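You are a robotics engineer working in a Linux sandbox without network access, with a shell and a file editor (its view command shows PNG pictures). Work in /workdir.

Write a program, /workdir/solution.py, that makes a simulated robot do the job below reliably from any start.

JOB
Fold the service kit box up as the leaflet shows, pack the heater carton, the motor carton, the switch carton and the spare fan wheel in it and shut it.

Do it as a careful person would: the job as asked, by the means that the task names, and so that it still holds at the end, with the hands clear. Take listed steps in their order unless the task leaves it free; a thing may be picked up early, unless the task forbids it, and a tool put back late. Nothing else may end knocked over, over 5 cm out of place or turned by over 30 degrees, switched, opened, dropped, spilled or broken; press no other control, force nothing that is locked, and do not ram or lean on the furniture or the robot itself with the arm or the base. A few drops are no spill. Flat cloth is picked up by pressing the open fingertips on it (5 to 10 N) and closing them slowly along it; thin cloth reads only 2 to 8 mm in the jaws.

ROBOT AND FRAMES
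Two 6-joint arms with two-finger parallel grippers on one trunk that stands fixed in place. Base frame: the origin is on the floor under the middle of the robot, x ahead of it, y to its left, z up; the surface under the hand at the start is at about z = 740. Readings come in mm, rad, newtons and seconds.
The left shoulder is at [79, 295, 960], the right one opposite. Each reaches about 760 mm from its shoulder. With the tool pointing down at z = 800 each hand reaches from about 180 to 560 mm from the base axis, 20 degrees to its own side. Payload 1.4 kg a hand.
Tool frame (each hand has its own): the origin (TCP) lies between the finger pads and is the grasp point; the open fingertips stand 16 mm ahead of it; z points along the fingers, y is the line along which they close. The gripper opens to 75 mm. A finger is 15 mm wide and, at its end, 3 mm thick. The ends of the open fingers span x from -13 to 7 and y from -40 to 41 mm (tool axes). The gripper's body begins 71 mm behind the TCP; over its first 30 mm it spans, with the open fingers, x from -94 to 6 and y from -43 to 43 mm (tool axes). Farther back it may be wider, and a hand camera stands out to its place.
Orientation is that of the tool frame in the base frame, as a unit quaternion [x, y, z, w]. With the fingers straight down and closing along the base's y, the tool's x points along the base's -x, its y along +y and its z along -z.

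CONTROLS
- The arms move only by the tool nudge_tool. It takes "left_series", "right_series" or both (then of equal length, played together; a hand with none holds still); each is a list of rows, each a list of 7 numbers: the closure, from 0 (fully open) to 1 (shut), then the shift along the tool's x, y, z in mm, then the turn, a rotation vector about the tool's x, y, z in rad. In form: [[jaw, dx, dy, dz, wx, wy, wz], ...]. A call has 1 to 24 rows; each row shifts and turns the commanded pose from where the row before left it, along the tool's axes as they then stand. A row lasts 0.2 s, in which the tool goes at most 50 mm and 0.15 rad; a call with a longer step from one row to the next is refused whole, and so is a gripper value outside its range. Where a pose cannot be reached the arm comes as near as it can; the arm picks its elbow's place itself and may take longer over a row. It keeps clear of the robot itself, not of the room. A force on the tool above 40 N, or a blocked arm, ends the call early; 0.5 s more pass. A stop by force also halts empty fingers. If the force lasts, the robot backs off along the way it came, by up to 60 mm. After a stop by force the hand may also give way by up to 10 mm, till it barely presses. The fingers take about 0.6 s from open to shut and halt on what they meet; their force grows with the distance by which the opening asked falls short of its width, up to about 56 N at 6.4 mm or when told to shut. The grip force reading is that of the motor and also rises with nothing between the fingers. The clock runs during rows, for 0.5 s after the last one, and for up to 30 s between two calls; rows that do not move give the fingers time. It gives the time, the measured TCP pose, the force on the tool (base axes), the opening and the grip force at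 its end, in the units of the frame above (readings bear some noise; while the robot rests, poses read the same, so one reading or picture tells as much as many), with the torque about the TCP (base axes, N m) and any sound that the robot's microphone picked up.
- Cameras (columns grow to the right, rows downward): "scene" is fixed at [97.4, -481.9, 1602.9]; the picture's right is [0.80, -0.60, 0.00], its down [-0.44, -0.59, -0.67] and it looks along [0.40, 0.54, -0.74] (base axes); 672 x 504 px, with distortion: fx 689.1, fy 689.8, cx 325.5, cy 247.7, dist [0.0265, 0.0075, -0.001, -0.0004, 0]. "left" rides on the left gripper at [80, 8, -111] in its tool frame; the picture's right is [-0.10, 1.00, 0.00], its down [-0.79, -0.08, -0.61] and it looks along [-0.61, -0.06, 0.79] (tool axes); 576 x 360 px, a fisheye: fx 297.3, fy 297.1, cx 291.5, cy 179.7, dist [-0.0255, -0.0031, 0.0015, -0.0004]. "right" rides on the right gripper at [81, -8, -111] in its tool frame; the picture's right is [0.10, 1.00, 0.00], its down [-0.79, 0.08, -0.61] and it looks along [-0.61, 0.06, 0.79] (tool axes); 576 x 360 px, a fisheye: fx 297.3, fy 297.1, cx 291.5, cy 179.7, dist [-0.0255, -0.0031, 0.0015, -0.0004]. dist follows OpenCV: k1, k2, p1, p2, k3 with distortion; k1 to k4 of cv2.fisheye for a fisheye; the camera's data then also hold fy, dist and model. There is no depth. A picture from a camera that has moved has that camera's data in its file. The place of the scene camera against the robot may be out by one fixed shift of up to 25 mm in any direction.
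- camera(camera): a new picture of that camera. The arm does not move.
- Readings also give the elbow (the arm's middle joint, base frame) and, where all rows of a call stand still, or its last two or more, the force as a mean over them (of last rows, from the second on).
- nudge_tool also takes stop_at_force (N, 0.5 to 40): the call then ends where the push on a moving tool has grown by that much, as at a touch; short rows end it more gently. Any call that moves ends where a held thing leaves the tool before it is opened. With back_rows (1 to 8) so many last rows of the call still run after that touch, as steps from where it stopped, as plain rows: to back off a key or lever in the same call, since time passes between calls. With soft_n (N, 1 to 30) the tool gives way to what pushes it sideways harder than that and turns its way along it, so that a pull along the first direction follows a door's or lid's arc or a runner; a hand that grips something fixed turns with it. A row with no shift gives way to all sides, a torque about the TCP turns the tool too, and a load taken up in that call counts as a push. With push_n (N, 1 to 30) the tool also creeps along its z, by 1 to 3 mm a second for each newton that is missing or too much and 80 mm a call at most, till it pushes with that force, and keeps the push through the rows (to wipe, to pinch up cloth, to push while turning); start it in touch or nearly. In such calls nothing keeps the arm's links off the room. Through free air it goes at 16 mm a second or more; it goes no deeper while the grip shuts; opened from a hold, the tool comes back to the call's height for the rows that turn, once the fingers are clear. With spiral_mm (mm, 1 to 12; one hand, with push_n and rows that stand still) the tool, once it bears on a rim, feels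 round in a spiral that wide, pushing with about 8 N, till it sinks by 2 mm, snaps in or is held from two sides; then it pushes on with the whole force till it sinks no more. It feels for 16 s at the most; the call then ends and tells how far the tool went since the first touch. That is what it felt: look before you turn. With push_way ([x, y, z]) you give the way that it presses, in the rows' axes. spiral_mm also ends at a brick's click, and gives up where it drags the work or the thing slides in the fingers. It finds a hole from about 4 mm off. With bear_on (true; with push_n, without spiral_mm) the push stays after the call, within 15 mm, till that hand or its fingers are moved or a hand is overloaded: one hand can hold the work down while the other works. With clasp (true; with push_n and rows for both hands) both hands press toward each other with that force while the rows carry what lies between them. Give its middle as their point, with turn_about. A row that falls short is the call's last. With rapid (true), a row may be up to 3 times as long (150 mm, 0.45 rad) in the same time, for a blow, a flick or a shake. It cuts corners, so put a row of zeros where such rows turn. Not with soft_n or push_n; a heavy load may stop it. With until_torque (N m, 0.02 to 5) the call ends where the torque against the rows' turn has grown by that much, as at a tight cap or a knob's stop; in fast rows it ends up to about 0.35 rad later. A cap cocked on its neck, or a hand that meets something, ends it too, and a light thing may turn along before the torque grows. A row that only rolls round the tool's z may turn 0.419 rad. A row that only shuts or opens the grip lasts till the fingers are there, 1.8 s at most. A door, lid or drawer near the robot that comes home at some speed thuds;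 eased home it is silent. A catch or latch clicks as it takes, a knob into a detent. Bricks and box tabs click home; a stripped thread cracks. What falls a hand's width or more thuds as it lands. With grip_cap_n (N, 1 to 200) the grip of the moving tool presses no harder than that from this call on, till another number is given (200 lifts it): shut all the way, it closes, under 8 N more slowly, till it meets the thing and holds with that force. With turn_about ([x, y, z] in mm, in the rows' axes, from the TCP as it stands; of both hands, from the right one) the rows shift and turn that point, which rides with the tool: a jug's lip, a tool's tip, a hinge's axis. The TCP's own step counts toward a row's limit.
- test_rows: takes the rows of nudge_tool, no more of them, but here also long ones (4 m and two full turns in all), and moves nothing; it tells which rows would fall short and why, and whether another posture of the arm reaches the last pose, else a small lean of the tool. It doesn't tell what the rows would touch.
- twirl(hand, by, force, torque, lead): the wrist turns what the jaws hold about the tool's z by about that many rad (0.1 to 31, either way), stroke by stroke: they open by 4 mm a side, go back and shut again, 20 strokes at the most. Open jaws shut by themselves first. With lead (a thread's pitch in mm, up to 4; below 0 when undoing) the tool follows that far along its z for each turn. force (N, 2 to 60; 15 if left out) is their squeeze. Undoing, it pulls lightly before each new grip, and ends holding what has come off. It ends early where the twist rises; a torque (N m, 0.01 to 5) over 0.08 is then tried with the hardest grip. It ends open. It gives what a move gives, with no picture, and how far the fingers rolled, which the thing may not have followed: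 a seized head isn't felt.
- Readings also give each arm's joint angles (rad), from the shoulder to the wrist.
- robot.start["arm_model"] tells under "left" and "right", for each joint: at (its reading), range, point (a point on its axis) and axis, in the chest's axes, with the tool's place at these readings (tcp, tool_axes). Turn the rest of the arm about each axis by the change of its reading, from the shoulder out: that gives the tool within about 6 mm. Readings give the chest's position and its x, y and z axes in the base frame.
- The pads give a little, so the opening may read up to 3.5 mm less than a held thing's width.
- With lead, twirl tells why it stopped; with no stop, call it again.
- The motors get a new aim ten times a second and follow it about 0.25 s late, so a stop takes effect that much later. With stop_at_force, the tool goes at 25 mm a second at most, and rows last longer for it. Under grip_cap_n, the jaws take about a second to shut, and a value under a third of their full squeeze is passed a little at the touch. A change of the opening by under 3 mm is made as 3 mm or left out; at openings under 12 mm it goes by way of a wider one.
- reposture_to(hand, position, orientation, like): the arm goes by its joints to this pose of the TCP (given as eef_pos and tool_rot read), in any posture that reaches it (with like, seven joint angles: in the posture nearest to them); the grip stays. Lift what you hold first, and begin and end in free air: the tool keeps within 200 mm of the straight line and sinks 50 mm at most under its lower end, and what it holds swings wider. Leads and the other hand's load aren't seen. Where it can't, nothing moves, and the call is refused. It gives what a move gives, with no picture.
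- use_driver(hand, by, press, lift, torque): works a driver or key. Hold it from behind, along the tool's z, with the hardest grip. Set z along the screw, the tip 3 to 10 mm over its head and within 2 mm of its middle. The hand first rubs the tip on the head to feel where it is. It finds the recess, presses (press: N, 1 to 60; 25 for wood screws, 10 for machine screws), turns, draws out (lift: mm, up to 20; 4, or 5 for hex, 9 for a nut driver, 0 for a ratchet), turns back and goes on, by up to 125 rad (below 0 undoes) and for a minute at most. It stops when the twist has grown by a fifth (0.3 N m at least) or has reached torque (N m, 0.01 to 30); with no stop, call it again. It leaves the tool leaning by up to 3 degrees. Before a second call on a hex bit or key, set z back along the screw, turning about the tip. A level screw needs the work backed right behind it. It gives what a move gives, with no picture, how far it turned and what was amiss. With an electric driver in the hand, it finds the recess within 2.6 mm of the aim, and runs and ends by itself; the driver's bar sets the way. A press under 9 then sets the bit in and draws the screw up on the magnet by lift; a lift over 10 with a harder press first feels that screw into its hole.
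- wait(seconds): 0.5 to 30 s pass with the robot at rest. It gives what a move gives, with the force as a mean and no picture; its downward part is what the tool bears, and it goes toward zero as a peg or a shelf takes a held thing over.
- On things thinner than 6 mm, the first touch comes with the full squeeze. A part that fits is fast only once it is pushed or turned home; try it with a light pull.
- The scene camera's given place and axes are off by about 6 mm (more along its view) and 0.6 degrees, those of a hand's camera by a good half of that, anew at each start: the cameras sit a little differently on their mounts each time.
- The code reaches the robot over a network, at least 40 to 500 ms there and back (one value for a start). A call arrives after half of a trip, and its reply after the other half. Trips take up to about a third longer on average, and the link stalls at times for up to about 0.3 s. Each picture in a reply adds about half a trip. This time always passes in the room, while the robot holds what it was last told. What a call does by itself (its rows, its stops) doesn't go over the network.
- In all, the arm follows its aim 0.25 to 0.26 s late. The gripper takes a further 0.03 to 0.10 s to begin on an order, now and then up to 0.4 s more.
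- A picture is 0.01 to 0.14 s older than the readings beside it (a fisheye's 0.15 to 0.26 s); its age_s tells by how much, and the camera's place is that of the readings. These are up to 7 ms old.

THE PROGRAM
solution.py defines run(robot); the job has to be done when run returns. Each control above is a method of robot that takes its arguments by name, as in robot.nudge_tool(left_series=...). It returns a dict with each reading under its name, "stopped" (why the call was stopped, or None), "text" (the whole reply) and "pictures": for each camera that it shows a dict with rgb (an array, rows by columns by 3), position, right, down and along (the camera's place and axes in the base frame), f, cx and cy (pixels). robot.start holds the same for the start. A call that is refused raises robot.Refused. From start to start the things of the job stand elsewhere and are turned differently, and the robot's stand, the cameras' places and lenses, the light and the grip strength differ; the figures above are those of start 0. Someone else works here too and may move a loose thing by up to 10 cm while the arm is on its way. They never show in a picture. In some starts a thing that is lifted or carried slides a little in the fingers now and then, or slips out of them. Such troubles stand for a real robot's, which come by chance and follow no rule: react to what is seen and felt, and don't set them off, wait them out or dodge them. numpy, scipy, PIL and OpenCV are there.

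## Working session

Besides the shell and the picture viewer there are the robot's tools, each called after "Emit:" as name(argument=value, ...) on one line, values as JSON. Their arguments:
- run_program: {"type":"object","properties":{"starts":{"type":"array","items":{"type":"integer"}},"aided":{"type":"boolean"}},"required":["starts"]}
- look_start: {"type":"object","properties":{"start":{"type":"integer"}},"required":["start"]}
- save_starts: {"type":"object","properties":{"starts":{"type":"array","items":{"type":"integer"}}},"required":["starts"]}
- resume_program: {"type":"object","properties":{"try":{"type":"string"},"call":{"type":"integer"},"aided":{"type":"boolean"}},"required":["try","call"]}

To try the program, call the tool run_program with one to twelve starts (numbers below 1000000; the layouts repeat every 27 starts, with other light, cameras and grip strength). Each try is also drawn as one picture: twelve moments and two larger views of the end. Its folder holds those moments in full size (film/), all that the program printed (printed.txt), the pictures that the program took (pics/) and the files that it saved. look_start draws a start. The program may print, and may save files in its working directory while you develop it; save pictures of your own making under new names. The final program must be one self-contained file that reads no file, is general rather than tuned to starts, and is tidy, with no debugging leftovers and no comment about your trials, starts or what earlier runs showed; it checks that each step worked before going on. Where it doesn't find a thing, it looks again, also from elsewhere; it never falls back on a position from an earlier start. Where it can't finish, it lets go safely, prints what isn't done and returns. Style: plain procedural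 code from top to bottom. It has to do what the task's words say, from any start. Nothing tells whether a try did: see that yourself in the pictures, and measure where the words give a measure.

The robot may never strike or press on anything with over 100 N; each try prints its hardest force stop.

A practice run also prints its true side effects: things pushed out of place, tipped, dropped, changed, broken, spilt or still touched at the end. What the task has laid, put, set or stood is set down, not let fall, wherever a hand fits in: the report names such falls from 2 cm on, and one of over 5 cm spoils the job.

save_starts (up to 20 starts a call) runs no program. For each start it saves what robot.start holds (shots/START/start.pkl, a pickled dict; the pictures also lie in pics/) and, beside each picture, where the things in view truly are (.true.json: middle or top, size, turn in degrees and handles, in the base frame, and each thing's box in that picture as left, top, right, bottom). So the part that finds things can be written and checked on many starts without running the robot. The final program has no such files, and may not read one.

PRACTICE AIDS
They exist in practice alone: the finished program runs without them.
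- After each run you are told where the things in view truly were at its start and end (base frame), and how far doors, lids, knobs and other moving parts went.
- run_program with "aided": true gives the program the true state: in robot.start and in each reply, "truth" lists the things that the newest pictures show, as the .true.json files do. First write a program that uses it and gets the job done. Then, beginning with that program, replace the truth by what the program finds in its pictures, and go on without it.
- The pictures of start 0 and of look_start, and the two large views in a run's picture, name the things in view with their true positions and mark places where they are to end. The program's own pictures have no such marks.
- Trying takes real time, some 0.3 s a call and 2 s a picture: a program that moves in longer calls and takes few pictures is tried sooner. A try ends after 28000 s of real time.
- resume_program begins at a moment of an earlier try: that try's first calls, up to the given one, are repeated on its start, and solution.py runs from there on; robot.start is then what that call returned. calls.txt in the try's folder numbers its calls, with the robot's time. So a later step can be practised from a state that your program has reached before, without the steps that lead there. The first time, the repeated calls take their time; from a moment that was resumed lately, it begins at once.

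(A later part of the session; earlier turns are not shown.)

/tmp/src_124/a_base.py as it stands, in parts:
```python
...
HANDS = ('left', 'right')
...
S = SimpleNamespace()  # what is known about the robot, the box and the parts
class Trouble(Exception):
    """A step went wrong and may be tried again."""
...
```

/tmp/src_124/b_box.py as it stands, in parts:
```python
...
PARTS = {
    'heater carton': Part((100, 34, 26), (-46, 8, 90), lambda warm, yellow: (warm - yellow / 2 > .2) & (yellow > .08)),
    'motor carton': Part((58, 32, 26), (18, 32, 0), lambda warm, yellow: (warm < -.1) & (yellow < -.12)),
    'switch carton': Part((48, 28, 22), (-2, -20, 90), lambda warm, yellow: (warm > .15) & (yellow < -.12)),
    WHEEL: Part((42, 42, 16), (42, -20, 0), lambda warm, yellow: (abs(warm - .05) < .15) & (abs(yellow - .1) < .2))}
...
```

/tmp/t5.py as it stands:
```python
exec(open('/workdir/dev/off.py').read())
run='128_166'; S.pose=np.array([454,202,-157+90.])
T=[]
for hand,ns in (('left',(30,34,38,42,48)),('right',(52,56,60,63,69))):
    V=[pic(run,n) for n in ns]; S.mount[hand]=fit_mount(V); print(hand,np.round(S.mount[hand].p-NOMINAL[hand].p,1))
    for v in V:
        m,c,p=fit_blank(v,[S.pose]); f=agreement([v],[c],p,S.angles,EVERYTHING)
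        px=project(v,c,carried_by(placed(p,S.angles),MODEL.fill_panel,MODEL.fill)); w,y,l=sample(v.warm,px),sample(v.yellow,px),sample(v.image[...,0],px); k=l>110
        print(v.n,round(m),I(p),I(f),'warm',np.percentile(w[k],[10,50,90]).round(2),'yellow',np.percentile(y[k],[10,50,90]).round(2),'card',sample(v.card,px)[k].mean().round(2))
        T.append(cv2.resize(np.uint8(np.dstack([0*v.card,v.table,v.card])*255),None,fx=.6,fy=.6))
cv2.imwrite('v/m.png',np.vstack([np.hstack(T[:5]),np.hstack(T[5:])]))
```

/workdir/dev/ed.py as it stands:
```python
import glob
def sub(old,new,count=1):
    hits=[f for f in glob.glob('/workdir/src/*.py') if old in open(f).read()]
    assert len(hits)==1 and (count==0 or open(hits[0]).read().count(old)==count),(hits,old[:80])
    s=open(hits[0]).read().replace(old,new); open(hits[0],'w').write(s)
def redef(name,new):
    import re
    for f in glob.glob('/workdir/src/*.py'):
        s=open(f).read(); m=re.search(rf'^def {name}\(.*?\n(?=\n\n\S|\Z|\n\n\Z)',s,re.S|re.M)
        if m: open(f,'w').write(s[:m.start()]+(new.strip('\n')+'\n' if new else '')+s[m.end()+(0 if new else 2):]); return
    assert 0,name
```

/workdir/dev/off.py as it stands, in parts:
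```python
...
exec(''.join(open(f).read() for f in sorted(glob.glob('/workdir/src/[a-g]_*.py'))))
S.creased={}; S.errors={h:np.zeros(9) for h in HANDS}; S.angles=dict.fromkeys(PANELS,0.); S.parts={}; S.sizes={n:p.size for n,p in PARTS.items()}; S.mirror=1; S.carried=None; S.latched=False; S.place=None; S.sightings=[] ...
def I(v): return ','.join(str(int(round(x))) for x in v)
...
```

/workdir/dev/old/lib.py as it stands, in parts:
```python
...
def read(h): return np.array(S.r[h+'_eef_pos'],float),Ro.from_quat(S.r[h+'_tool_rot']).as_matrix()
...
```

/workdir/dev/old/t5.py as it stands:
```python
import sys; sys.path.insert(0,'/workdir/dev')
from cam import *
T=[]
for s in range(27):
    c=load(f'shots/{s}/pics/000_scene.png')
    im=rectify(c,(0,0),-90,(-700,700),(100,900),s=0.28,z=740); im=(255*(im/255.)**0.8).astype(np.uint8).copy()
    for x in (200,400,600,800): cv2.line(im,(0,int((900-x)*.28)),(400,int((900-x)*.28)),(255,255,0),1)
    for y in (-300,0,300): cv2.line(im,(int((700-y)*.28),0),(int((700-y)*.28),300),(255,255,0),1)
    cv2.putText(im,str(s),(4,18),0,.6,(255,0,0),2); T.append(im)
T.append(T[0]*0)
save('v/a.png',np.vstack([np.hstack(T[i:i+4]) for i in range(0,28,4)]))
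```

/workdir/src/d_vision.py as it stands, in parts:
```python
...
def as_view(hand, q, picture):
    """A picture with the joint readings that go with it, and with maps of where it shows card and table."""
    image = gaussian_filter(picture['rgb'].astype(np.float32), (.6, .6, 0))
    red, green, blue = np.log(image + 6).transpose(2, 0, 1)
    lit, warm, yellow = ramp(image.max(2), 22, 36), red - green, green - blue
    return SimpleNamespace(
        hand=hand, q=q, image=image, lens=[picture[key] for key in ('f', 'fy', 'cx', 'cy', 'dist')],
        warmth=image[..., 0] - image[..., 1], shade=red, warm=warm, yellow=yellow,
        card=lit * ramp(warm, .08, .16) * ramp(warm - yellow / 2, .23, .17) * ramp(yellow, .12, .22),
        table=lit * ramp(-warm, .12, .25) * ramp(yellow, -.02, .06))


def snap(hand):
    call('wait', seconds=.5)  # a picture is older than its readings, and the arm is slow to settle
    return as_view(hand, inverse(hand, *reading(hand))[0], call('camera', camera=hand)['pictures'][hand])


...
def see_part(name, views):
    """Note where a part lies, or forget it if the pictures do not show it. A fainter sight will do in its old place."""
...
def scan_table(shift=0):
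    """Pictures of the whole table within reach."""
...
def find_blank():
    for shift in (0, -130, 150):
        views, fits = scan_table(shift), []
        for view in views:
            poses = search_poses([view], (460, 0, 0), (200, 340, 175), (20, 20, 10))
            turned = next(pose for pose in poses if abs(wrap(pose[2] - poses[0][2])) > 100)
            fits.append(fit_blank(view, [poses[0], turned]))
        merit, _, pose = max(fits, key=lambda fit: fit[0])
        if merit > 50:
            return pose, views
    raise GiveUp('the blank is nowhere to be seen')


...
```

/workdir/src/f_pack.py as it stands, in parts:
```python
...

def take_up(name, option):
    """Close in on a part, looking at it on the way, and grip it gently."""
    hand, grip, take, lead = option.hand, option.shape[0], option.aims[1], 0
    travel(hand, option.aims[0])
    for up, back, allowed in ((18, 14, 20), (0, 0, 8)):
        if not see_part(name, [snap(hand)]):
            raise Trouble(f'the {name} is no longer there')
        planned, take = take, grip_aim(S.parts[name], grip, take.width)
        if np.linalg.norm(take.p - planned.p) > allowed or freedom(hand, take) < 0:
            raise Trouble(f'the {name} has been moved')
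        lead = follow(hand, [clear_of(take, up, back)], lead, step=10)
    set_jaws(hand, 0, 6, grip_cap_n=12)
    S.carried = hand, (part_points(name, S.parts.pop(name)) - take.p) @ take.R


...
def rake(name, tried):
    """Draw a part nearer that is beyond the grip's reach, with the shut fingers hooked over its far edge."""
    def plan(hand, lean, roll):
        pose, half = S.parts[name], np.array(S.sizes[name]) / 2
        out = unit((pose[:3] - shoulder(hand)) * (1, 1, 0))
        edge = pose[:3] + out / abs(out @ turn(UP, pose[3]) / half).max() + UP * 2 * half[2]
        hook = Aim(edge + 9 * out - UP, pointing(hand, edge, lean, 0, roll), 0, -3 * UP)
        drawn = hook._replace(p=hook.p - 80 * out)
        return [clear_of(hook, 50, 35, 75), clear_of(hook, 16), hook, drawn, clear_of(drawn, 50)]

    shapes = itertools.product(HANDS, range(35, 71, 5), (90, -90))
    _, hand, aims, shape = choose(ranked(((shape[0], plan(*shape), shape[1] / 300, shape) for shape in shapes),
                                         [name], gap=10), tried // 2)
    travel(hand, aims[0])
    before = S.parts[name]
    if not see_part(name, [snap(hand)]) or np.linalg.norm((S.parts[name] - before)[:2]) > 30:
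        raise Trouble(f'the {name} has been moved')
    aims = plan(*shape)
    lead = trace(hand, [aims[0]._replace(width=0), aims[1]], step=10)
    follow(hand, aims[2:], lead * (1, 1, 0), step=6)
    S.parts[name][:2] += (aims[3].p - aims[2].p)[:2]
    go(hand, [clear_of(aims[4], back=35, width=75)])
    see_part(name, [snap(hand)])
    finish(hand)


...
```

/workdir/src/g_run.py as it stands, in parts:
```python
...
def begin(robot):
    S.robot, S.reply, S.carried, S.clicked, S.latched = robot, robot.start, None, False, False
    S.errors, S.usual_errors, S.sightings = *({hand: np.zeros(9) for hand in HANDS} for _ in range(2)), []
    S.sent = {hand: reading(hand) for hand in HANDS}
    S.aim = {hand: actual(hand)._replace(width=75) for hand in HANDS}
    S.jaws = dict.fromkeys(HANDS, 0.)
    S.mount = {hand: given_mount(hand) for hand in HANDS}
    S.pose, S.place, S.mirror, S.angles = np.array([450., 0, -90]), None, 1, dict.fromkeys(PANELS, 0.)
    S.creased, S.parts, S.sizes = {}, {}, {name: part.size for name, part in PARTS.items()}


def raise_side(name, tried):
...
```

View /workdir/v/m.png

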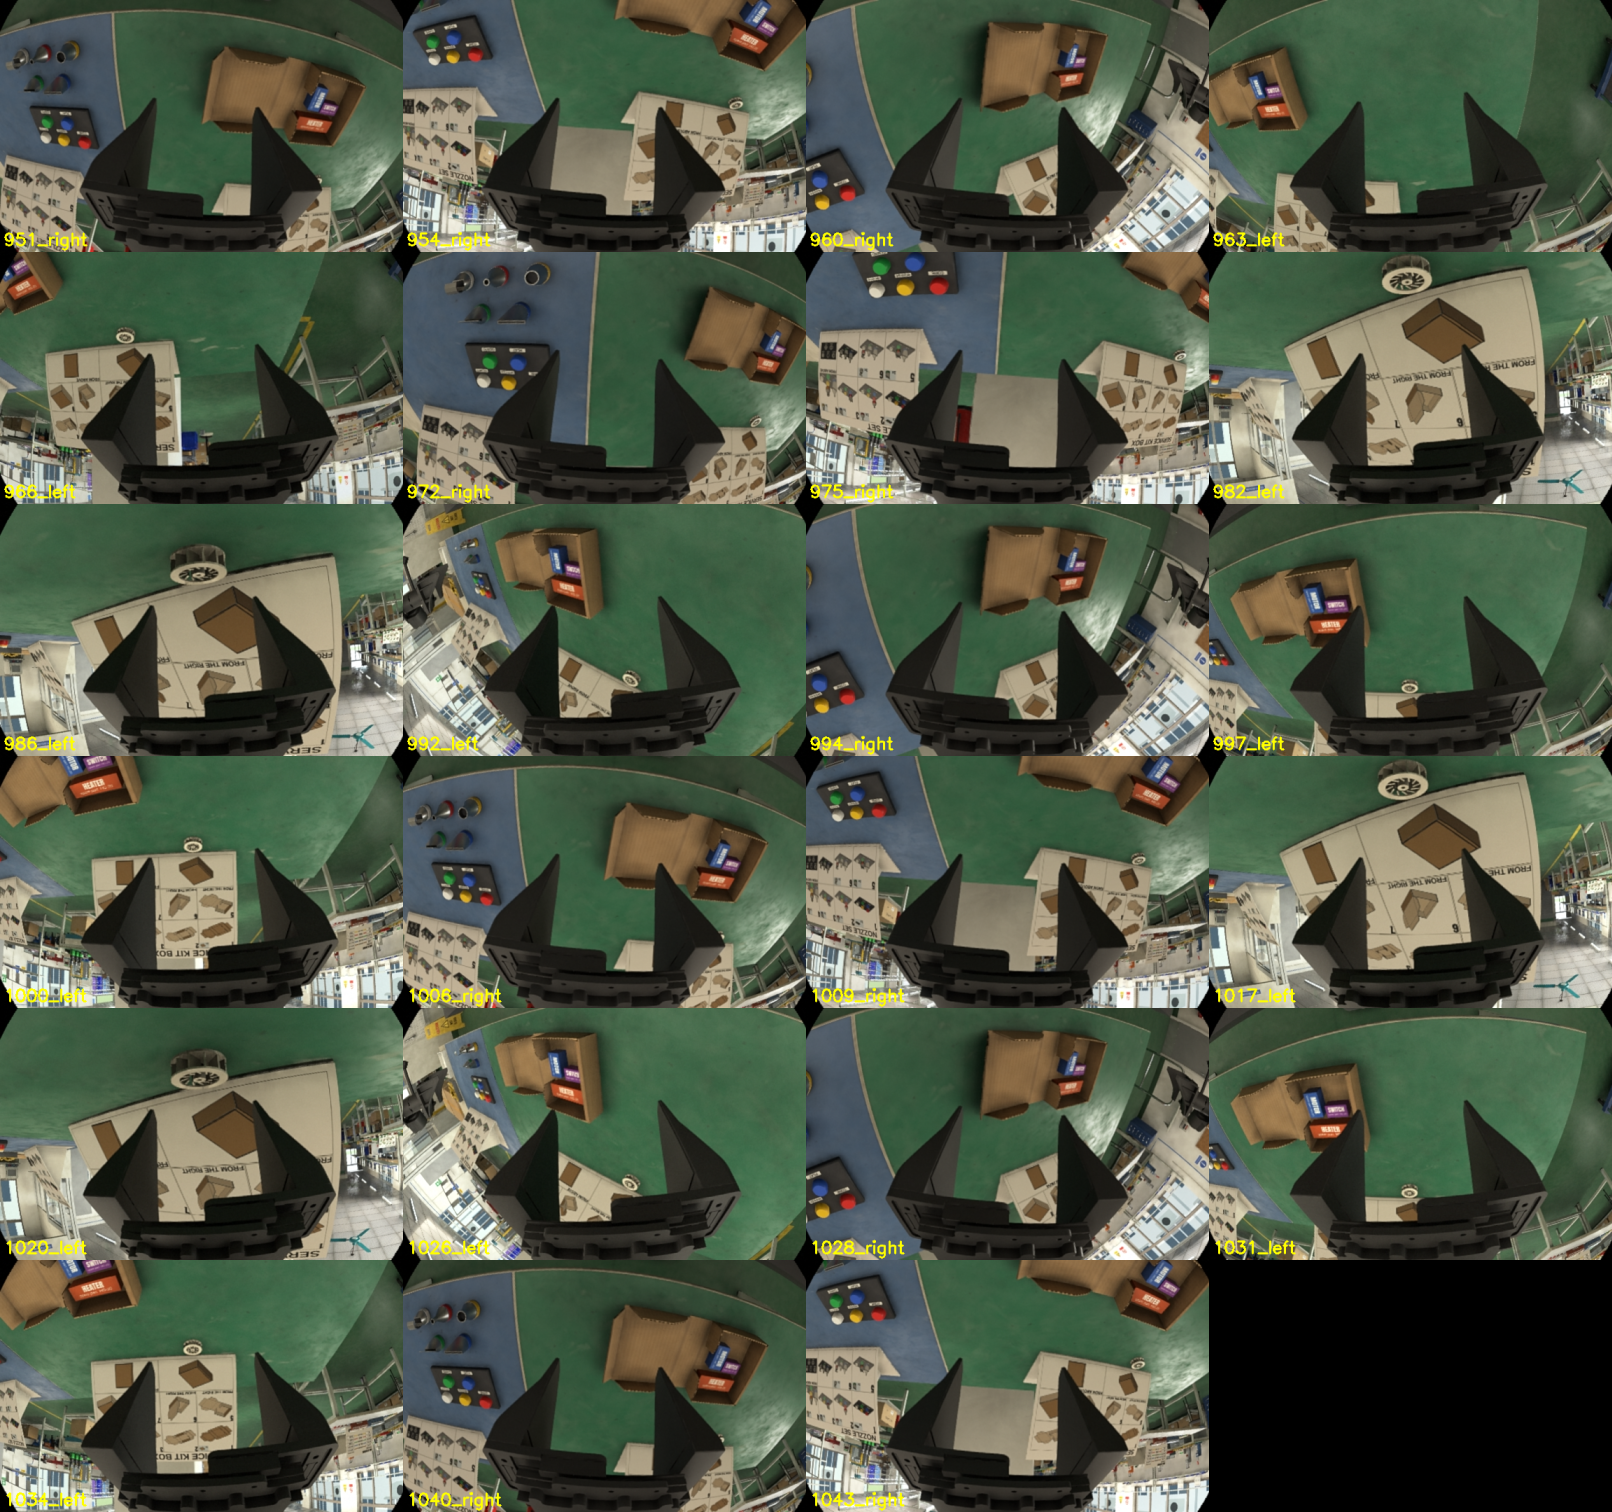

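```bash
cd /workdir; cat > /tmp/e.py <<'EOF'
exec(open('/workdir/dev/ed.py').read())
sub('''def take_up(name, option):''','''def see_again(name, hand):
    """Look at a part on the way to it. One that was missed before and then found in the same place is still there,
    but does not stand out from what is behind it."""
    known = S.parts[name]
    if not see_part(name, [snap(hand)]):
        missed, S.missed = S.missed, known
        if np.linalg.norm((known - missed)[:2]) > 25:
            raise Trouble(f'the {name} is no longer there')
        S.parts[name] = known


def take_up(name, option):''')
sub('''        if not see_part(name, [snap(hand)]):
            raise Trouble(f'the {name} is no longer there')
        planned,''','''        see_again(name, hand)
        planned,''')
sub('''    if not see_part(name, [snap(hand)]) or np.linalg.norm((S.parts[name] - before)[:2]) > 30:
''','''    see_again(name, hand)
    if np.linalg.norm((S.parts[name] - before)[:2]) > 30:
''')
sub("    S.creased, S.parts, S.sizes = {}, {}, {name: part.size for name, part in PARTS.items()}\n",
    "    S.creased, S.parts, S.sizes = {}, {}, {name: part.size for name, part in PARTS.items()}\n    S.gains, S.missed = {hand: np.ones(3) for hand in HANDS}, np.zeros(4)\n")
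sub("image = gaussian_filter(picture['rgb'].astype(np.float32), (.6, .6, 0))","image = gaussian_filter(np.float32(picture['rgb'] * S.gains[hand]), (.6, .6, 0))")
sub("        hand=hand, q=q, image=image, lens=","        hand=hand, q=q, picture=picture, image=image, lens=")
sub('''def snap(hand):''','''def balanced(views):
    """Set each camera's gains so that the card in these pictures has its usual colour, and give the pictures anew."""
    for hand in HANDS:
        warm, yellow, red = np.hstack([(view.warm, view.yellow, view.image[..., 0])
                                       for view in views if view.hand == hand])
        card = (warm > 0) & (warm < .45) & (yellow > .22) & (red > 70)
        if card.mean() > .04:
            S.gains[hand] *= np.exp([.25 - np.median(warm[card]), 0, np.median(yellow[card]) - .36])
    return [as_view(view.hand, view.q, view.picture) for view in views]


def snap(hand):''')
sub("views, fits = scan_table(shift), []","views, fits = balanced(scan_table(shift)), []")
EOF
python3 /tmp/e.py; awk 'length>120' src/*.py
sed -i "s/^S.creased={};/S.gains={h:np.ones(3) for h in HANDS}; S.missed=np.zeros(4); S.creased={};/" dev/off.py
sed -i "s/^T=\[\]$/T=[]; balanced([pic(run,n) for n in (7,11,18,22)]); print(S.gains)/" /tmp/t5.py; python3 /tmp/t5.py
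ls runs/128_start175/pics/*.png | sed 's/.*\///' | sort -n | tail -42 | tr '\n' ' '
```

```text
{'left': array([1.04919802, 1.        , 0.9868574 ]), 'right': array([1.13000595, 1.        , 0.95153285])}
left [4.2 1.9 0.1]
30 151 452,194,-66 152,1 warm [0.24 0.25 0.25] yellow [0.35 0.36 0.37] card 1.0
34 112 450,200,-67 113,2 warm [0.24 0.25 0.25] yellow [0.35 0.36 0.37] card 1.0
38 138 460,198,-65 147,8 warm [0.24 0.25 0.26] yellow [0.35 0.36 0.37] card 1.0
42 107 460,189,-69 113,6 warm [0.24 0.25 0.25] yellow [0.35 0.36 0.37] card 1.0
48 213 463,192,-66 217,4 warm [0.23 0.25 0.25] yellow [0.34 0.36 0.37] card 1.0
right [ 1.3 -3.4  1.5]
52 190 460,203,-69 196,6 warm [0.23 0.25 0.25] yellow [0.34 0.35 0.37] card 1.0
56 122 455,211,-69 124,2 warm [0.24 0.25 0.25] yellow [0.34 0.36 0.37] card 1.0
60 139 451,200,-68 143,4 warm [0.23 0.25 0.25] yellow [0.34 0.35 0.37] card 1.0
63 114 464,207,-70 118,4 warm [0.24 0.25 0.25] yellow [0.34 0.35 0.37] card 1.0
69 186 437,190,-67 193,8 warm [0.21 0.25 0.25] yellow [0.33 0.35 0.36] card 0.98
339_right.png 357_left.png 359_right.png 367_left.png 385_left.png 387_right.png 394_right.png 413_left.png 415_right.png 423_right.png 442_left.png 444_right.png 451_left.png 470_left.png 472_right.png 479_left.png 498_left.png 500_right.png 508_left.png 521_left.png 523_right.png 531_left.png 544_left.png 546_right.png 555_left.png 609_left.png 611_right.png 619_left.png 669_left.png 671_right.png 679_left.png 729_left.png 731_right.png 738_left.png 789_left.png 791_right.png 798_left.png 848_left.png 850_right.png 857_left.png 906_left.png 908_right.png 
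```

```bash
cd /workdir && ls && ls src dev && wc -l src/*.py solution.py
```

```text
dev
pics
runs
shots
solution.py
src
start0
v
dev:
cal_G.pkl
cal_a.pkl
cal_b.pkl
cal_c.pkl
cal_d.pkl
crop.py
ed.py
h.py
lg.sh
m_end.py
mk.sh
mont.py
off.py
old
sheet.py
show.py
solution_124.py
solution_126.py
solution_128.py
sph.pkl
sum.sh
t1.py
t_box.py
t_cal0.py
t_cal1.py
t_cal2.py
t_cal3.py
t_cal4.py
t_cal5.py
t_edge.py
t_grid.py
t_intray.py
t_mc.py
t_pack.py
t_pack.sh
t_part.py
t_part2.py
t_patch.py
t_plan.py
t_ratchet.py
t_shut.py
t_table.py
t_true.py
t_trust.py
t_why.py
x_stack.py

src:
a_base.py
b_box.py
c_motion.py
d_vision.py
e_fold.py
f_pack.py
g_run.py
   186 src/a_base.py
   113 src/b_box.py
   268 src/c_motion.py
   602 src/d_vision.py
   535 src/e_fold.py
   353 src/f_pack.py
   106 src/g_run.py
  2140 solution.py
  4303 total
```

```bash
cd /workdir && cat src/e_fold.py
```

```text
# ---------------------------------------------------------------- trying, checking and trying again

def withdraw(hand):
    """Let go of whatever the hand holds or presses and go home."""
    if S.carried and S.carried[0] == hand:
        set_down(hand)
    if np.linalg.norm(S.aim[hand].p - home(hand).p) > 1:
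        here = actual(hand)._replace(width=opening(hand) + 20 * (opening(hand) > .8))
        go(hand, [here, here, eased(hand, clear_of(here, 55, 25), .08)], step=12)
        go_home(hand)


def back_off():
    for hand in 2 * sorted(HANDS, key=lambda hand: -actual(hand).p[2]):
        try:
            withdraw(hand)
        except Trouble as trouble:
            print(f'The {hand} hand is hindered: {trouble}')


def insist(task, done, act, tries, anyway=False):
    """Act until the task is seen to be done, and with `anyway` at least once. `act` is told how often it was tried."""
    for tried in range(tries):
        if not anyway and done():
            return
        try:
            act(tried)
            anyway = False
        except Trouble as trouble:
            print(f'Could not {task} this time: {trouble}')
            back_off()
            if S.sightings:
                review(PANELS)
    if not done():
        raise GiveUp(task)


def work_on_box(task, done, act, anyway=False, end=0):
    """Insist on a task at the working place. After a miss, an `end` of the box is brought toward easy reach."""
    def attempt(tried):
        if S.place is not None:
            centre_box(np.add(S.place, (14 * end * (tried > 0), 0, 0)), 9 if tried else 24)
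        act(tried)

    insist(task, done, attempt, 6, anyway)


def fold_to(name, least, how, wanted=0):
    """Work on a panel until it stays at `least`, or at a little less after each further try.
    One try is made in any case if it falls short of `wanted`."""
    limits = itertools.chain([least], itertools.count(least, -2))
    work_on_box(f'fold the {name}', lambda: S.angles[name] >= next(limits), lambda tried: how(name, tried),
                anyway=S.angles[name] < wanted, end=np.sign(PANELS[name].hinge[0]))
    S.creased[name] = least


# ---------------------------------------------------------------- holding the blank down and moving it

# Where both arms reach the box well: how far ahead, how far from the lid hand, and how far the lid is turned to it.
FOLDING, TIPPING, SHUTTING = (400, 35, 82), (408, 30, 82), (400, 45, 92)
# Where the free hand may press on the floor panel while the other one works.
TRAY_SPOTS = [(0, -35), (-40, -35), (40, -35)]
ROLL_SPOTS = [(0, 25), (0, 10), (-30, 25), (30, 25), (-30, 45), (0, 45)]
IRON_SPOTS = [(0, 45), (-30, 45), (30, 45), (0, 20)]  # near the lid, or the push on a wing would swing the box round


def hold_aim(hand, spot, shape, press=None, lift=0):
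    p = in_box([*spot, CARD], np.eye(3)).p
    R = pointing(hand, p, *shape)
    return Aim(p + UP * (lift + 4 * np.hypot(*R[:2, 2])), R, 0, press and press * unit(.2 * R[:, 2] - UP))


def swept(option):
    aims = [clear_of(aim) for aim in option.aims] + [aim for aim in option.aims if aim.force is not None]
    return np.vstack([arm_balls(option.hand, *command(option.hand, aim)) for aim in aims])


def with_hold(options, spots, skip=0):
    """Choose one of the options, and press the blank down with the other hand where it is not in the way."""
    lying = [name for name, (R, _) in folded(S.angles).items() if R[2, 2] > cos(12)]
    shapes = list(itertools.product((10, 25, 40), (-40, -20, 0, 20, 40), (0, -55, 55, -105, 105)))
    holds, pairs = {}, []
    for hand in {other(work.hand) for work in options[:30]}:
        found = ranked(((hand, [hold_aim(hand, spot, shape, lift=75), hold_aim(hand, spot, shape, 20)],
                         (shape[0] + abs(shape[1])) / 900 + rank / 200, (spot, shape))
                        for rank, spot in enumerate(spots) for shape in shapes), lying, gap=8)
        holds[hand] = [(hold, swept(hold._replace(aims=hold.aims[1:]))) for hold in found]
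    for work in options[:30]:
        balls, scored = swept(work), []
        for hold, held in holds[other(work.hand)]:
            gap = min(70, apart(balls, held))
            score = min(work.score, hold.score, (gap - 15) / 100) + .2 * (work.score + hold.score + gap / 300)
            scored.append((score, hold, work))
        pairs += sorted(scored, key=lambda pair: -pair[0])[:1]
    pairs.sort(key=lambda pair: -pair[0])
    playable = list(itertools.islice((pair[1:] for pair in pairs[:15] if passable(*pair[1:])), skip + 1))
    if not playable:
        raise Trouble('the two arms do not get there together')
    hold, work = playable[-1]
    travel(hold.hand, hold.aims[0])
    go(hold.hand, [hold_aim(hold.hand, *hold.shape, lift=12)])
    go(hold.hand, [hold_aim(hold.hand, *hold.shape), hold.aims[1]], step=5)
    return work


def finish(hand, unsure=()):
    """Take the working hand and then the holding hand away, and see how the box stands."""
    go_home(hand)
    holder = other(hand)
    if S.aim[holder].force is not None:
        go(holder, [clear_of(S.aim[holder]), clear_of(S.aim[holder], 75)], step=15)
    review(unsure)


def upright(name, lean, flip):
    """Fingers down and closing across the hinge of a panel, leaning along that hinge."""
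    return turn(PANELS[name].out, lean) @ frame(-UP, flip * hinge_axis(name))


def on_hinge(name, offset):
    return PANELS[name].hinge + offset * abs(hinge_axis(name))


def wall_aim(pose, angle, name, offset, R, width, lift=0):
    """Fingers astride a side; they go deeper while it is still free to lean out and slip from them."""
    p = on_hinge(name, offset) + 30 * cos(angle) * PANELS[name].out + UP * (lift + (30 if S.latched else 18))
    return in_box(p, R, width, pose=pose)


def offset_to(goal):
    return np.r_[goal[:2] - S.pose[:2], wrap(goal[2] - S.pose[2])]


def shift_box(goal, tried):
    """Take the box by a standing side and slide it to the goal, or as far toward it as the arm allows."""
    walls, width = [name for name in SIDES if S.angles[name] > 45], 32 if S.latched else 56
    shapes = [(name, offset, upright(name, lean, flip), abs(lean) / 300) for name in walls
              for offset in (-20, 20) for lean in (-20, 0, 20) for flip in (1, -1)]

    def plan(share, name, *grip):
        start = wall_aim(S.pose, S.angles[name], name, *grip, width)
        end = wall_aim(S.pose + share * offset_to(goal), 90, name, *grip, width, 3)
        return [clear_of(start, back=65), start, end, clear_of(end, back=65)]

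    _, hand, aims, (share, *grip) = choose(ranked(
        (hand, plan(share, *shape[:3]), shape[3] + (1 - share) / 2, (share, *shape[:3]))
        for hand in HANDS for shape in shapes for share in (1, .6, .3)), tried // 2)
    travel(hand, aims[0])
    look(hand)
    aims, way = plan(share, *grip), share * offset_to(goal)
    go(hand, aims[:2], step=12)
    set_jaws(hand, 0, grip_cap_n=200)
    if not 1 < opening(hand) < 8:
        raise Trouble('the side is not between the fingers')
    go(hand, [wall_aim(S.pose + way * k, 90, *grip, 0, 3) for k in np.linspace(0, 1, 5)[1:]], step=12, spin=.08)
    end = aims[2]._replace(width=0)
    go(hand, [end._replace(p=end.p + (end.p - actual(hand).p) * (.8, .8, 0))])
    S.pose = S.pose + way
    set_jaws(hand, width)
    go(hand, aims[3:], step=12)
    finish(hand, walls)


def work_pose(place):
    return np.multiply(place, (1., S.mirror, -S.mirror))


def centre_box(place, tolerance):
    goal, tolerances = work_pose(place), itertools.count(tolerance, 3)
    insist('bring the box in front of the robot', lambda: abs(offset_to(goal) * (1, 1, 3)).max() < next(tolerances),
           lambda tried: shift_box(goal, tried), 6)


def work_at(place, tolerance):
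    S.place = place
    centre_box(place, tolerance)


# ---------------------------------------------------------------- raising a panel from the table

def scoop_aim(name, offset, R, inside, tilt, span, press=0, lift=0, width=None, share=0, pull=0):
    """One fingertip on the card, `inside` from the crease, the other `span` farther out; tilted about the first."""
    out, T = PANELS[name].out, turn(hinge_axis(name), tilt)
    inner = on_hinge(name, offset) + UP * (CARD / 2 + lift + 6 * abs(R[2, 0])) - out * inside
    R = T @ R
    force = press * unit(.45 * R[:, 2] * (tilt > 10) - UP) - pull * out if press else None
    across = T @ out * span
    return in_box(inner + across / 2, R, span if width is None else width, force, inner + across * share)


def scoop_options(name, offsets, hands, tilts=(48, 42, 36)):
    length, candidates = PANELS[name].length, []
    for hand, offset, lean, flip, tilt in itertools.product(hands, offsets, range(-30, 31, 6), (1, -1), tilts):
        shape = name, offset, upright(name, lean, flip)
        aims = [scoop_aim(*shape, 10, 0, length + 17, lift=70), scoop_aim(*shape, 0, -3, length, 20),
                scoop_aim(*shape, 0, tilt, length, 16)]
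        candidates.append((hand, aims, abs(lean) / 400 + (48 - tilt) / 120, (shape, tilt)))
    return ranked(candidates, [name], depth=41, gap=6)


def ratchet(option, goal, strokes=8):
    """Pinch a panel between its crease and its edge and tilt it up, stroke by stroke, until it stays at `goal`.
    From so near, the fingers tell better than the camera how far it has come."""
    hand, (shape, tilt) = option.hand, option.shape
    name, length = shape[0], PANELS[shape[0]].length

    def aim(*place, **more):
        return scoop_aim(*shape, *place, **more)

    travel(hand, option.aims[0])
    look(hand)
    go(hand, [aim(10, 0, length + 17, lift=20)], step=15)
    angle = max(0, S.angles[name])
    for _ in range(strokes):
        span = length * cos(angle + 3) + CARD * sin(angle)
        go(hand, [aim(8, -3, span + 17, lift=8), aim(8, -3, span + 17), aim(8, -3, span + 17, 20, share=.35)], step=5)
        if angle < 10:
            width, pull = length - 5, 5
            go(hand, [aim(8 - 2 * k, -3, length + 8 - 2 * k, 20, width=length + 9 - 2.8 * k, share=.35)
                      for k in range(5)], step=2, grip_cap_n=200)
        else:
            width, pull = 0, 0
            go(hand, [aim(2, -3, span + 2, 19, width=0, share=.2)] * 6, step=4, grip_cap_n=15)
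            span = opening(hand)
        go(hand, [aim(0, 6, span, 20, width=width, pull=pull), aim(0, .55 * tilt, span, 19, width=width, pull=pull),
                  aim(0, tilt, span, 16, width=width)], step=4, spin=.045)
        span = opening(hand)
        if span < 1.5 or S.reply[hand + '_finger_force'] < 3.5:
            angle += 2  # the edge has slipped from the finger
        else:
            angle = 62 if span < 20 else .68 * (tilt + angle) - 10.5
        wide = min(length + 17, span + 45)
        go(hand, [aim(0, tilt - 20, span, 8, width=width), aim(0, tilt - 20, span, 2, width=span + 4),
                  aim(5, tilt - 22, wide, lift=6), aim(8, 0, wide, lift=14)], step=8, spin=.07)
        S.angles[name] = angle
        if angle >= goal:
            break
        look(hand)
    go(hand, [clear_of(S.aim[hand], 65)], step=15)
    finish(hand, [name])


# ---------------------------------------------------------------- pushing a raised panel over

def crease_torque(name, angle):
    """What it takes to bend a crease that far, in N mm."""
    length = np.ptp(PANELS[name].outline @ hinge_axis(name)[:2])
    return 2.3 * length * np.radians(min(angle, .35 * angle + 10.4))


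def push_aim(name, angles, spot, R, push=0, gap=0, fingers=SHUT_FINGERS):
    """Shut fingers against the outer face of a panel, with their tips at the blank's point `spot`."""
    axes, shift = folded(bent(angles))[name]
    points = np.array([*spot[:2], 0]) + fingers @ R.T @ axes
    points = points[outside(points[:, :2], PANELS[name].outline) < .5]
    touch = points[points[:, 2].argmax()]
    p = np.maximum(shift + axes @ [*spot[:2], -touch[2] - gap], (-np.inf, -np.inf, CARD))
    return in_box(p, R, 0, axes[:, 2] * push if push else None, shift + axes @ [*touch[:2], 0])


def one_finger(R, direction):
    """The shut fingers' surface without the back of the finger that lies toward `direction`."""
    keep = SHUT_FINGERS[:, 1] * (R[:, 1] @ direction) < 0
    return SHUT_FINGERS * np.c_[np.ones(len(keep)), keep, np.ones(len(keep))]


def push_shapes(spot, facing, weight):
    """Ways for either hand to point down at a spot: hand, tool axes, penalty. Tool x should lie toward `facing`."""
    p = in_box(spot, np.eye(3)).p
    for hand, lean, side, roll in itertools.product(HANDS, (0, 12, 24), (-15, 0, 15), (0, -50, 50, -100, 100)):
        R = to_box(Aim(p, pointing(hand, p, lean, side, roll))).R
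        yield hand, R, (lean + abs(side)) / 200 + weight * (1 - R[:, 0] @ facing)


def push(plan, shapes, spots, tried, expected, steady=False, **clearance):
    """Hold the blank at one of `spots` and play a plan, which gives the ways in, along and out for a shape.
    Then see whether the hinges stand at the `expected` angles."""
    def outline(shape):
        way_in, arc, way_out = plan(*shape)
        return [*way_in[:2], arc[0], arc[len(arc) * 5 // 9], arc[-1], way_out[0]]

    options = ranked(((hand, outline(shape), penalty, shape) for hand, shape, penalty in shapes), **clearance)
    _, hand, aims, shape = with_hold(options, spots, tried)
    travel(hand, aims[0])
    look(hand)
    way_in, arc, way_out = plan(*shape)
    go(hand, way_in, step=12)
    lead = 0
    for first in range(0, len(arc), 2):
        lead = follow(hand, arc[first:first + 2], lead * steady, step=8, spin=.08)
    follow(hand, arc[-1:], lead * steady, step=8)
    go(hand, way_out, step=12)
    S.angles.update(expected)
    finish(hand, list(expected))


def crease_side(name, tried):
    """Push a side far over, so that it springs back to nearly upright."""
    panel, far = PANELS[name], 132
    radius = panel.length - 16

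    def plan(offset, R, weight):
        def aim(angle, *load):
            return push_aim(name, {name: angle}, on_hinge(name, offset) + panel.out * radius, R, *load)

        start = S.angles[name]
        arc = [aim(angle, .6 * crease_torque(name, angle) / np.interp(angle, [90, 115], [panel.length, radius])
                   * min(1, (angle - start) / (.35 * angle + 10.4)))
               for angle in np.linspace(start, far, int((far - start) / 12) + 2)]
        press = aim(150, 1)._replace(force=box_frame()[1] @ (-.2 * panel.out - UP) * weight)
        way_out = [press] * 6 + [aim(132, 4), aim(110, 1.5, 2), aim(88, 0, 12), clear_of(aim(88, 0, 12), 60)]
        return [clear_of(aim(start, 0, 12), 70), aim(start, 0, 12)], arc, way_out

    shapes = [(hand, (offset, R, weight), penalty + (22 - weight) / 50)
              for offset in (-35, 0, 35) for weight in (22, 17)
              for hand, R, penalty in push_shapes(on_hinge(name, offset), -panel.out, .1)]
    across = -panel.out[0]
    spots = [(45 * across, 0), (45 * across, 45), (45 * across, -45), (30 * across, 93), (30 * across, -93)]
    push(plan, shapes, spots, tried, {name: 75}, steady=True)


def nudge_side(name, _):
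    """Stand a side upright again after the work on its ears has let it sag."""
    spot = on_hinge(name, -35) + PANELS[name].out * 32

    def plan(R):
        start, end = (push_aim(name, {name: angle}, spot, R, 0, 12) for angle in (S.angles[name], 78))
        return [clear_of(start, 70), start], [push_aim(name, {name: 92}, spot, R, 3)], [end, clear_of(end, 70)]

    shapes = [(hand, (R,), penalty) for hand, R, penalty in push_shapes(spot, UP, 0)]
    push(plan, shapes, [(0, 25), (-30, 25), (30, 25), (0, 60), (0, 93)], 0, {name: S.angles[name] + 5})


def fold_ear(name, tried, far=145):
    """Swing an ear round, well past the right angle."""
    panel = PANELS[name]
    side = panel.parent

    def plan(R):
        def aim(angle, *load):
            give = np.interp(angle, [0, 30, 90, 150], [0, 6, 0, -6]) * (S.angles['front'] < 60)
            return push_aim(name, {name: angle, side: S.angles[side] + give}, panel.hinge + panel.out * 42, R, *load)

        start = S.angles[name]
        arc = [aim(angle, crease_torque(name, angle) / 42)
               for angle in np.linspace(start, far, int((far - start) / 15) + 2)]
        way_out = [aim(far - 25), aim(far - 50, 0, 2), aim(80, 0, 8)]
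        return [clear_of(aim(start, 0, 10), 75), aim(start, 0, 10)], arc, way_out + [clear_of(way_out[-1], 70)]

    corner = np.sign(panel.hinge) * (86.5, 65.5, 0)
    shapes = [(hand, (R,), penalty) for hand, R, penalty in push_shapes(corner, -np.sign(corner) * (.2, 1, 0), .15)]
    away = -panel.out[1]
    spots = [(0, 35 * away), (45, 35 * away), (-45, 35 * away), (0, 0)]
    if away > 0 or S.angles['front'] < 20:
        spots.insert(0, (0, 93 * away))
    push(plan, shapes, spots, tried, {name: 82, side: S.angles[side]})


def iron_wing(name, tried):
    """Lay a wing flat on the lid, so that it springs back to just over upright and slips into the tray."""
    panel, far = PANELS[name], 178
    axis = hinge_axis(name)

    def plan(offset, side, roll, most):
        start = S.angles[name]

        def aim(angle, load=0, gap=0, back=0):
            lean = np.interp(angle, [70, 110, 150], [-5, most / 3, most] if abs(roll) < 50 else [10, .6 * most, most])
            R = turn(axis, lean) @ turn(panel.out, side) @ turn(UP, roll) @ frame(-UP, panel.out)
            radius = np.interp(angle, [70, 150, 178], [15, 17, 23])
            force = (crease_torque(name, angle) / np.interp(angle, [140, far], [panel.length, radius])
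                     * min(1, (angle - start) / (.4 * angle + 8.4)))
            return push_aim(name, {name: angle, 'back': back, 'lid': 0}, on_hinge(name, offset) + panel.out * radius,
                            R, force * load, gap)

        first, last = aim(start, 0, 12, S.angles['back']), aim(95, 0, 14, 8)
        return ([clear_of(first, 65), first, aim(start, back=S.angles['back'] / 2), aim(start)],
                [aim(angle, 1) for angle in np.linspace(start, far, 9)],
                [aim(155, .5), aim(135, .3, 1), aim(115, .1, 4), last, clear_of(last, 60)])

    rolls = [(roll, most, abs(roll) / 300 + (32 - most) / 90) for roll in (-30, 0, 30) for most in (32, 28, 24)]
    rolls += [(roll, most, .03 + (50 - most) / 150) for roll in (-105, -90, 90, 105) for most in (50, 44)]
    shapes = [(S.lid_hand, (offset, side, roll, most), abs(side) / 200 + penalty)
              for offset in (0, 14) for side in (-20, -10, 0, 10, 20) for roll, most, penalty in rolls]
    push(plan, shapes, IRON_SPOTS, tried, {name: 92, 'flap': S.angles['flap']}, ignore=(name, 'lid'), gap=5)


# ---------------------------------------------------------------- the front wall

SQUEEZES = 6, 6, 5, 4, 3, 7, 3, 0, 5, 0
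ROLL_X = 58  # where along the wall the fingers work, so that the gripper's body comes to lie over the other tab

# Angles of the front wall, its top strip and the inner wall; the fingertip's reach along the inner wall; the tilt of
# the hand; its force inward and downward; and how far outside the front wall the other fingertip is, once it is open.
RAISE_WAY = ((4, 3, 40, 14, 45, 1, 0), (15, 5, 42, 15, 45, 1.4, -.7), (35, 8, 46, 18, 45, 2.9, .3),
             (55, 9, 48, 21, 45, 3.4, 1.8), (68, 11, 52, 24, 50, 2.6, 2.7, 8))
OVER_WAY = ((83, 9, 50, 36, 50, 3, 1.7, 0), (84, 11, 64, 37, 37, 2.2, 2.5, 0), (85, 12, 80, 36, 22, 1.4, 4.5, 0))
PRESS_WAY = ((86, 10, 92, 36, 12, 1, 8, 1), (87, 10, 98, 36, 8, 0, 14, 1), (88, 10, 104, 36, 4, 0, 20, 2),
             (89, 12, 111, 37, 0, 0, 23, 2), (89, 14, 118, 37, 0, 0, 26, 2))
BARRED_ABOVE = 70, 60, 47, 43, 36  # a fingertip still higher than this after each press is held up by the ears


def roll_aim(R0, front, top, inner, reach, tilt, inward=0, down=0, gap=None):
    T, width = turn(EX, tilt), 0
    p = to_box(push_aim('inner', {'front': front, 'top': top, 'inner': inner}, (ROLL_X, -125 - reach), T @ R0,
                        fingers=SHUT_FINGERS if gap is None else one_finger(R0, -EY))).p
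    if gap is not None:
        normal = np.array([0, sin(front), cos(front)])
        width = ((p - PANELS['front'].hinge) @ normal + CARD / 2 + gap) / (T @ EY @ normal)
    return in_box(p - T @ EY * width / 2, T @ R0, width, inward * EY - down * UP, p)


def tip_inner_wall(hand, R0, lead, shift):
    """Press the inner wall down over the ears. They bar its way unless the front wall is just short of upright."""
    def aim(way):
        aim = roll_aim(R0, *way)
        return aim._replace(p=aim.p + box_frame()[1] @ EY * shift)

    lead = trace(hand, [aim(way) for way in OVER_WAY for _ in range(2)], lead, step=6, spin=.08)
    for way, barred in zip(PRESS_WAY, BARRED_ABOVE):
        lead = follow(hand, [aim(way)] * 4, lead * (1, 1, 0), step=4, spin=.06)
        height = actual(hand).p[2] - TABLE
        if not 36 < height < barred:
            break
    if height < 15:  # the fingertip has slid off the wall's edge, which would now brace against it
        go(hand, [aim((89, 20, 118, 37, 0, 0, 2, 2))] * 4, step=4)
    return height <= 36


def heel_aim(lean, height, width, press=0):
    """Fingers astride the doubled wall, leaning so far that the heel of the gripper bears on its top."""
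    R, p = upright('inner', lean, -1), np.array([ROLL_X, -65, height])
    return in_box(p, R, width, -UP * press if press else None, p + R @ [-90, 0, -87])


def unroll_front_wall(tried):
    """Draw the front wall out flat again: once it has been rolled up in vain, it would jam on the ears."""
    def plan(R):
        way = [in_box([0, y, z], R, 0)
               for y, z in ((-30, 44), (-80, 44), (-100, 40), (-118, 32), (-138, 25), (-150, 14))]
        flat = in_box([0, -156, CARD], R, 0, -10 * UP)
        return [clear_of(way[0], 70), way[0]], way[1:] + [flat], [clear_of(flat), clear_of(flat, 80)]

    shapes = [(other(S.lid_hand), (turn(EX, tilt) @ upright('inner', lean, flip),), abs(lean) / 200 + tilt / 300)
              for tilt in (0, 15) for lean in (-20, -10, 0, 10, 20) for flip in (1, -1)]
    push(plan, shapes, ROLL_SPOTS, tried, {'front': 15, 'top': 5, 'inner': 25}, steady=True)


def roll_front_wall(_):
    """Stand the front wall up, roll its inner half over the ears and press until the tabs click into the slots."""
    hand, R0 = other(S.lid_hand), upright('inner', 16, -1)

    def plan():
        front, top, inner = (S.angles[name] for name in ('front', 'top', 'inner'))
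        touch = roll_aim(R0, front, top, min(inner, 18 + front), np.interp(front, [0, 40], [34, 18]), 45)
        start = in_box(to_box(touch).p - 18 * EY, to_box(touch).R, 0)
        return [clear_of(start, 60), start, touch] + [roll_aim(R0, *way) for way in RAISE_WAY if way[0] > 1.2 * front]

    work_on_box('draw the front wall out', lambda: sum(S.angles[name] for name in ('front', 'top', 'inner')) < 125,
                unroll_front_wall)
    outline = plan()[:2] + [roll_aim(R0, *way) for way in (RAISE_WAY[0], RAISE_WAY[3], OVER_WAY[0], PRESS_WAY[-1])]
    with_hold([Option(.2, hand, outline + [heel_aim(27, 17, 13, 27)], None)], ROLL_SPOTS)
    travel(hand, outline[0])
    look(hand)
    go(hand, plan()[:2], step=8)
    lead = trace(hand, plan()[2:], gain=.7, step=6, spin=.08, grip_cap_n=200)
    S.angles.update(front=50, top=12, inner=50)  # where the wall springs back to if it does not lock
    if not any(tip_inner_wall(hand, R0, lead / 2, shift) for shift in (0, 3.5, -3.5, 7)):
        raise Trouble('the inner wall does not give way')
    go(hand, [roll_aim(R0, 90, 25, 133, 38, 0, 0, 6, 1)._replace(width=0)] * 7, step=4, spin=.06)
    S.angles.update(top=40, inner=70)
    if not 5 < opening(hand) < 20:
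        raise Trouble('the inner wall did not come down')
    go(hand, [heel_aim(16, 22, 13)] * 3 + [heel_aim(27, 22, 13)] * 3, step=4, spin=.06)
    S.clicked = False
    for press in (14, 26):
        go(hand, [heel_aim(27, 17, 13, press)] * 5, step=4, spin=.06)
    for squeeze in SQUEEZES:  # a squeeze brings the tabs over their slots, and they drop in as it ends
        S.latched = S.clicked
        for width in (8 if S.latched else squeeze, 13):
            go(hand, [heel_aim(27, 17, width, 27)] * 5, step=4, spin=.06)
        if S.latched:
            break
    S.latched = S.clicked
    away = eased(hand, clear_of(heel_aim(16, 23, 30), 55, 15), .08)
    go(hand, [heel_aim(27, 23, 13), heel_aim(27, 23, 30), away], step=8)
    S.angles.update(LOCKED if S.latched else {})
    finish(hand, ['front', 'top', 'inner'] + SIDES + FRONT_EARS)


# ---------------------------------------------------------------- the back wall

def tip_aim(offset, R0, angle, width, press=0):
    """The fingers round the front wall of the tray, which is tipped by `angle` about the back wall's crease."""
    T, crease = turn(EX, -angle), on_hinge('back', offset)
    return in_box(crease + T @ [0, -134.5, 24], T @ R0, width, -UP * press if press else None, crease)


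def crease_back_wall(tried):
    """Fold the back wall by tipping the tray up onto it and down again, with the table holding the lid."""
    shapes = [(offset, upright('inner', lean, flip), abs(lean) / 500)
              for offset in (0, -45, 45) for lean in range(-32, 33, 8) for flip in (1, -1)]
    candidates = [(S.lid_hand, [clear_of(tip_aim(offset, R0, 0, 36), back=60), tip_aim(offset, R0, 0, 36),
                                tip_aim(offset, R0, 45, 9, 8), tip_aim(offset, R0, 88, 9, 8)],
                   penalty + abs(offset) / 1000, (offset, R0)) for offset, R0, penalty in shapes]
    _, hand, aims, grip = choose(ranked(candidates, ['front', 'top', 'inner'] + FRONT_EARS, gap=6), tried)
    travel(hand, aims[0])
    look(hand)
    go(hand, [tip_aim(*grip, 0, 36)], step=12)
    set_jaws(hand, 0, 6, grip_cap_n=22)
    if not 5 < opening(hand) < 16:
        raise Trouble('the front wall is not between the fingers')
    go(hand, [tip_aim(*grip, angle, 0, min(8, angle / 4)) for angle in (*range(11, 89, 11), 88)], step=12, spin=.09)
    go(hand, [tip_aim(*grip, angle, 0, 3) for angle in (*range(77, -1, -11), 0)], step=12, spin=.09)
    go(hand, [tip_aim(*grip, 0, width) for width in (0, 20, 36)] + [clear_of(tip_aim(*grip, 0, 36), back=60)], step=12)
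    S.angles['back'] = 35
    finish(hand, ['back'])


def flatten_lid(tried):
    """Press the lid down onto the table again, where its wings and its flap can be pinched up."""
    def plan(R):
        def aim(back, press=0, lift=0):
            axes, shift = folded(bent({'back': back, 'lid': 0}))['lid']
            return in_box(shift + axes @ [0, 140, CARD + lift], R, 0, -axes[:, 2] * press if press else None)

        start = S.angles['back']
        arc = [aim(start * k, press) for k, press in ((.7, 2), (.4, 4), (.1, 6), (0, 14))]
        return [clear_of(aim(start, 0, 15), 70), aim(start, 0, 15)], arc, [aim(0), clear_of(aim(0), 80)]

    shapes = [(hand, (R,), penalty) for hand, R, penalty in push_shapes(np.array([0, 140, 0]), UP, 0)
              if hand == S.lid_hand]
    push(plan, shapes, TRAY_SPOTS, tried, {'back': 10}, ignore=('lid', 'back'), gap=8)
```

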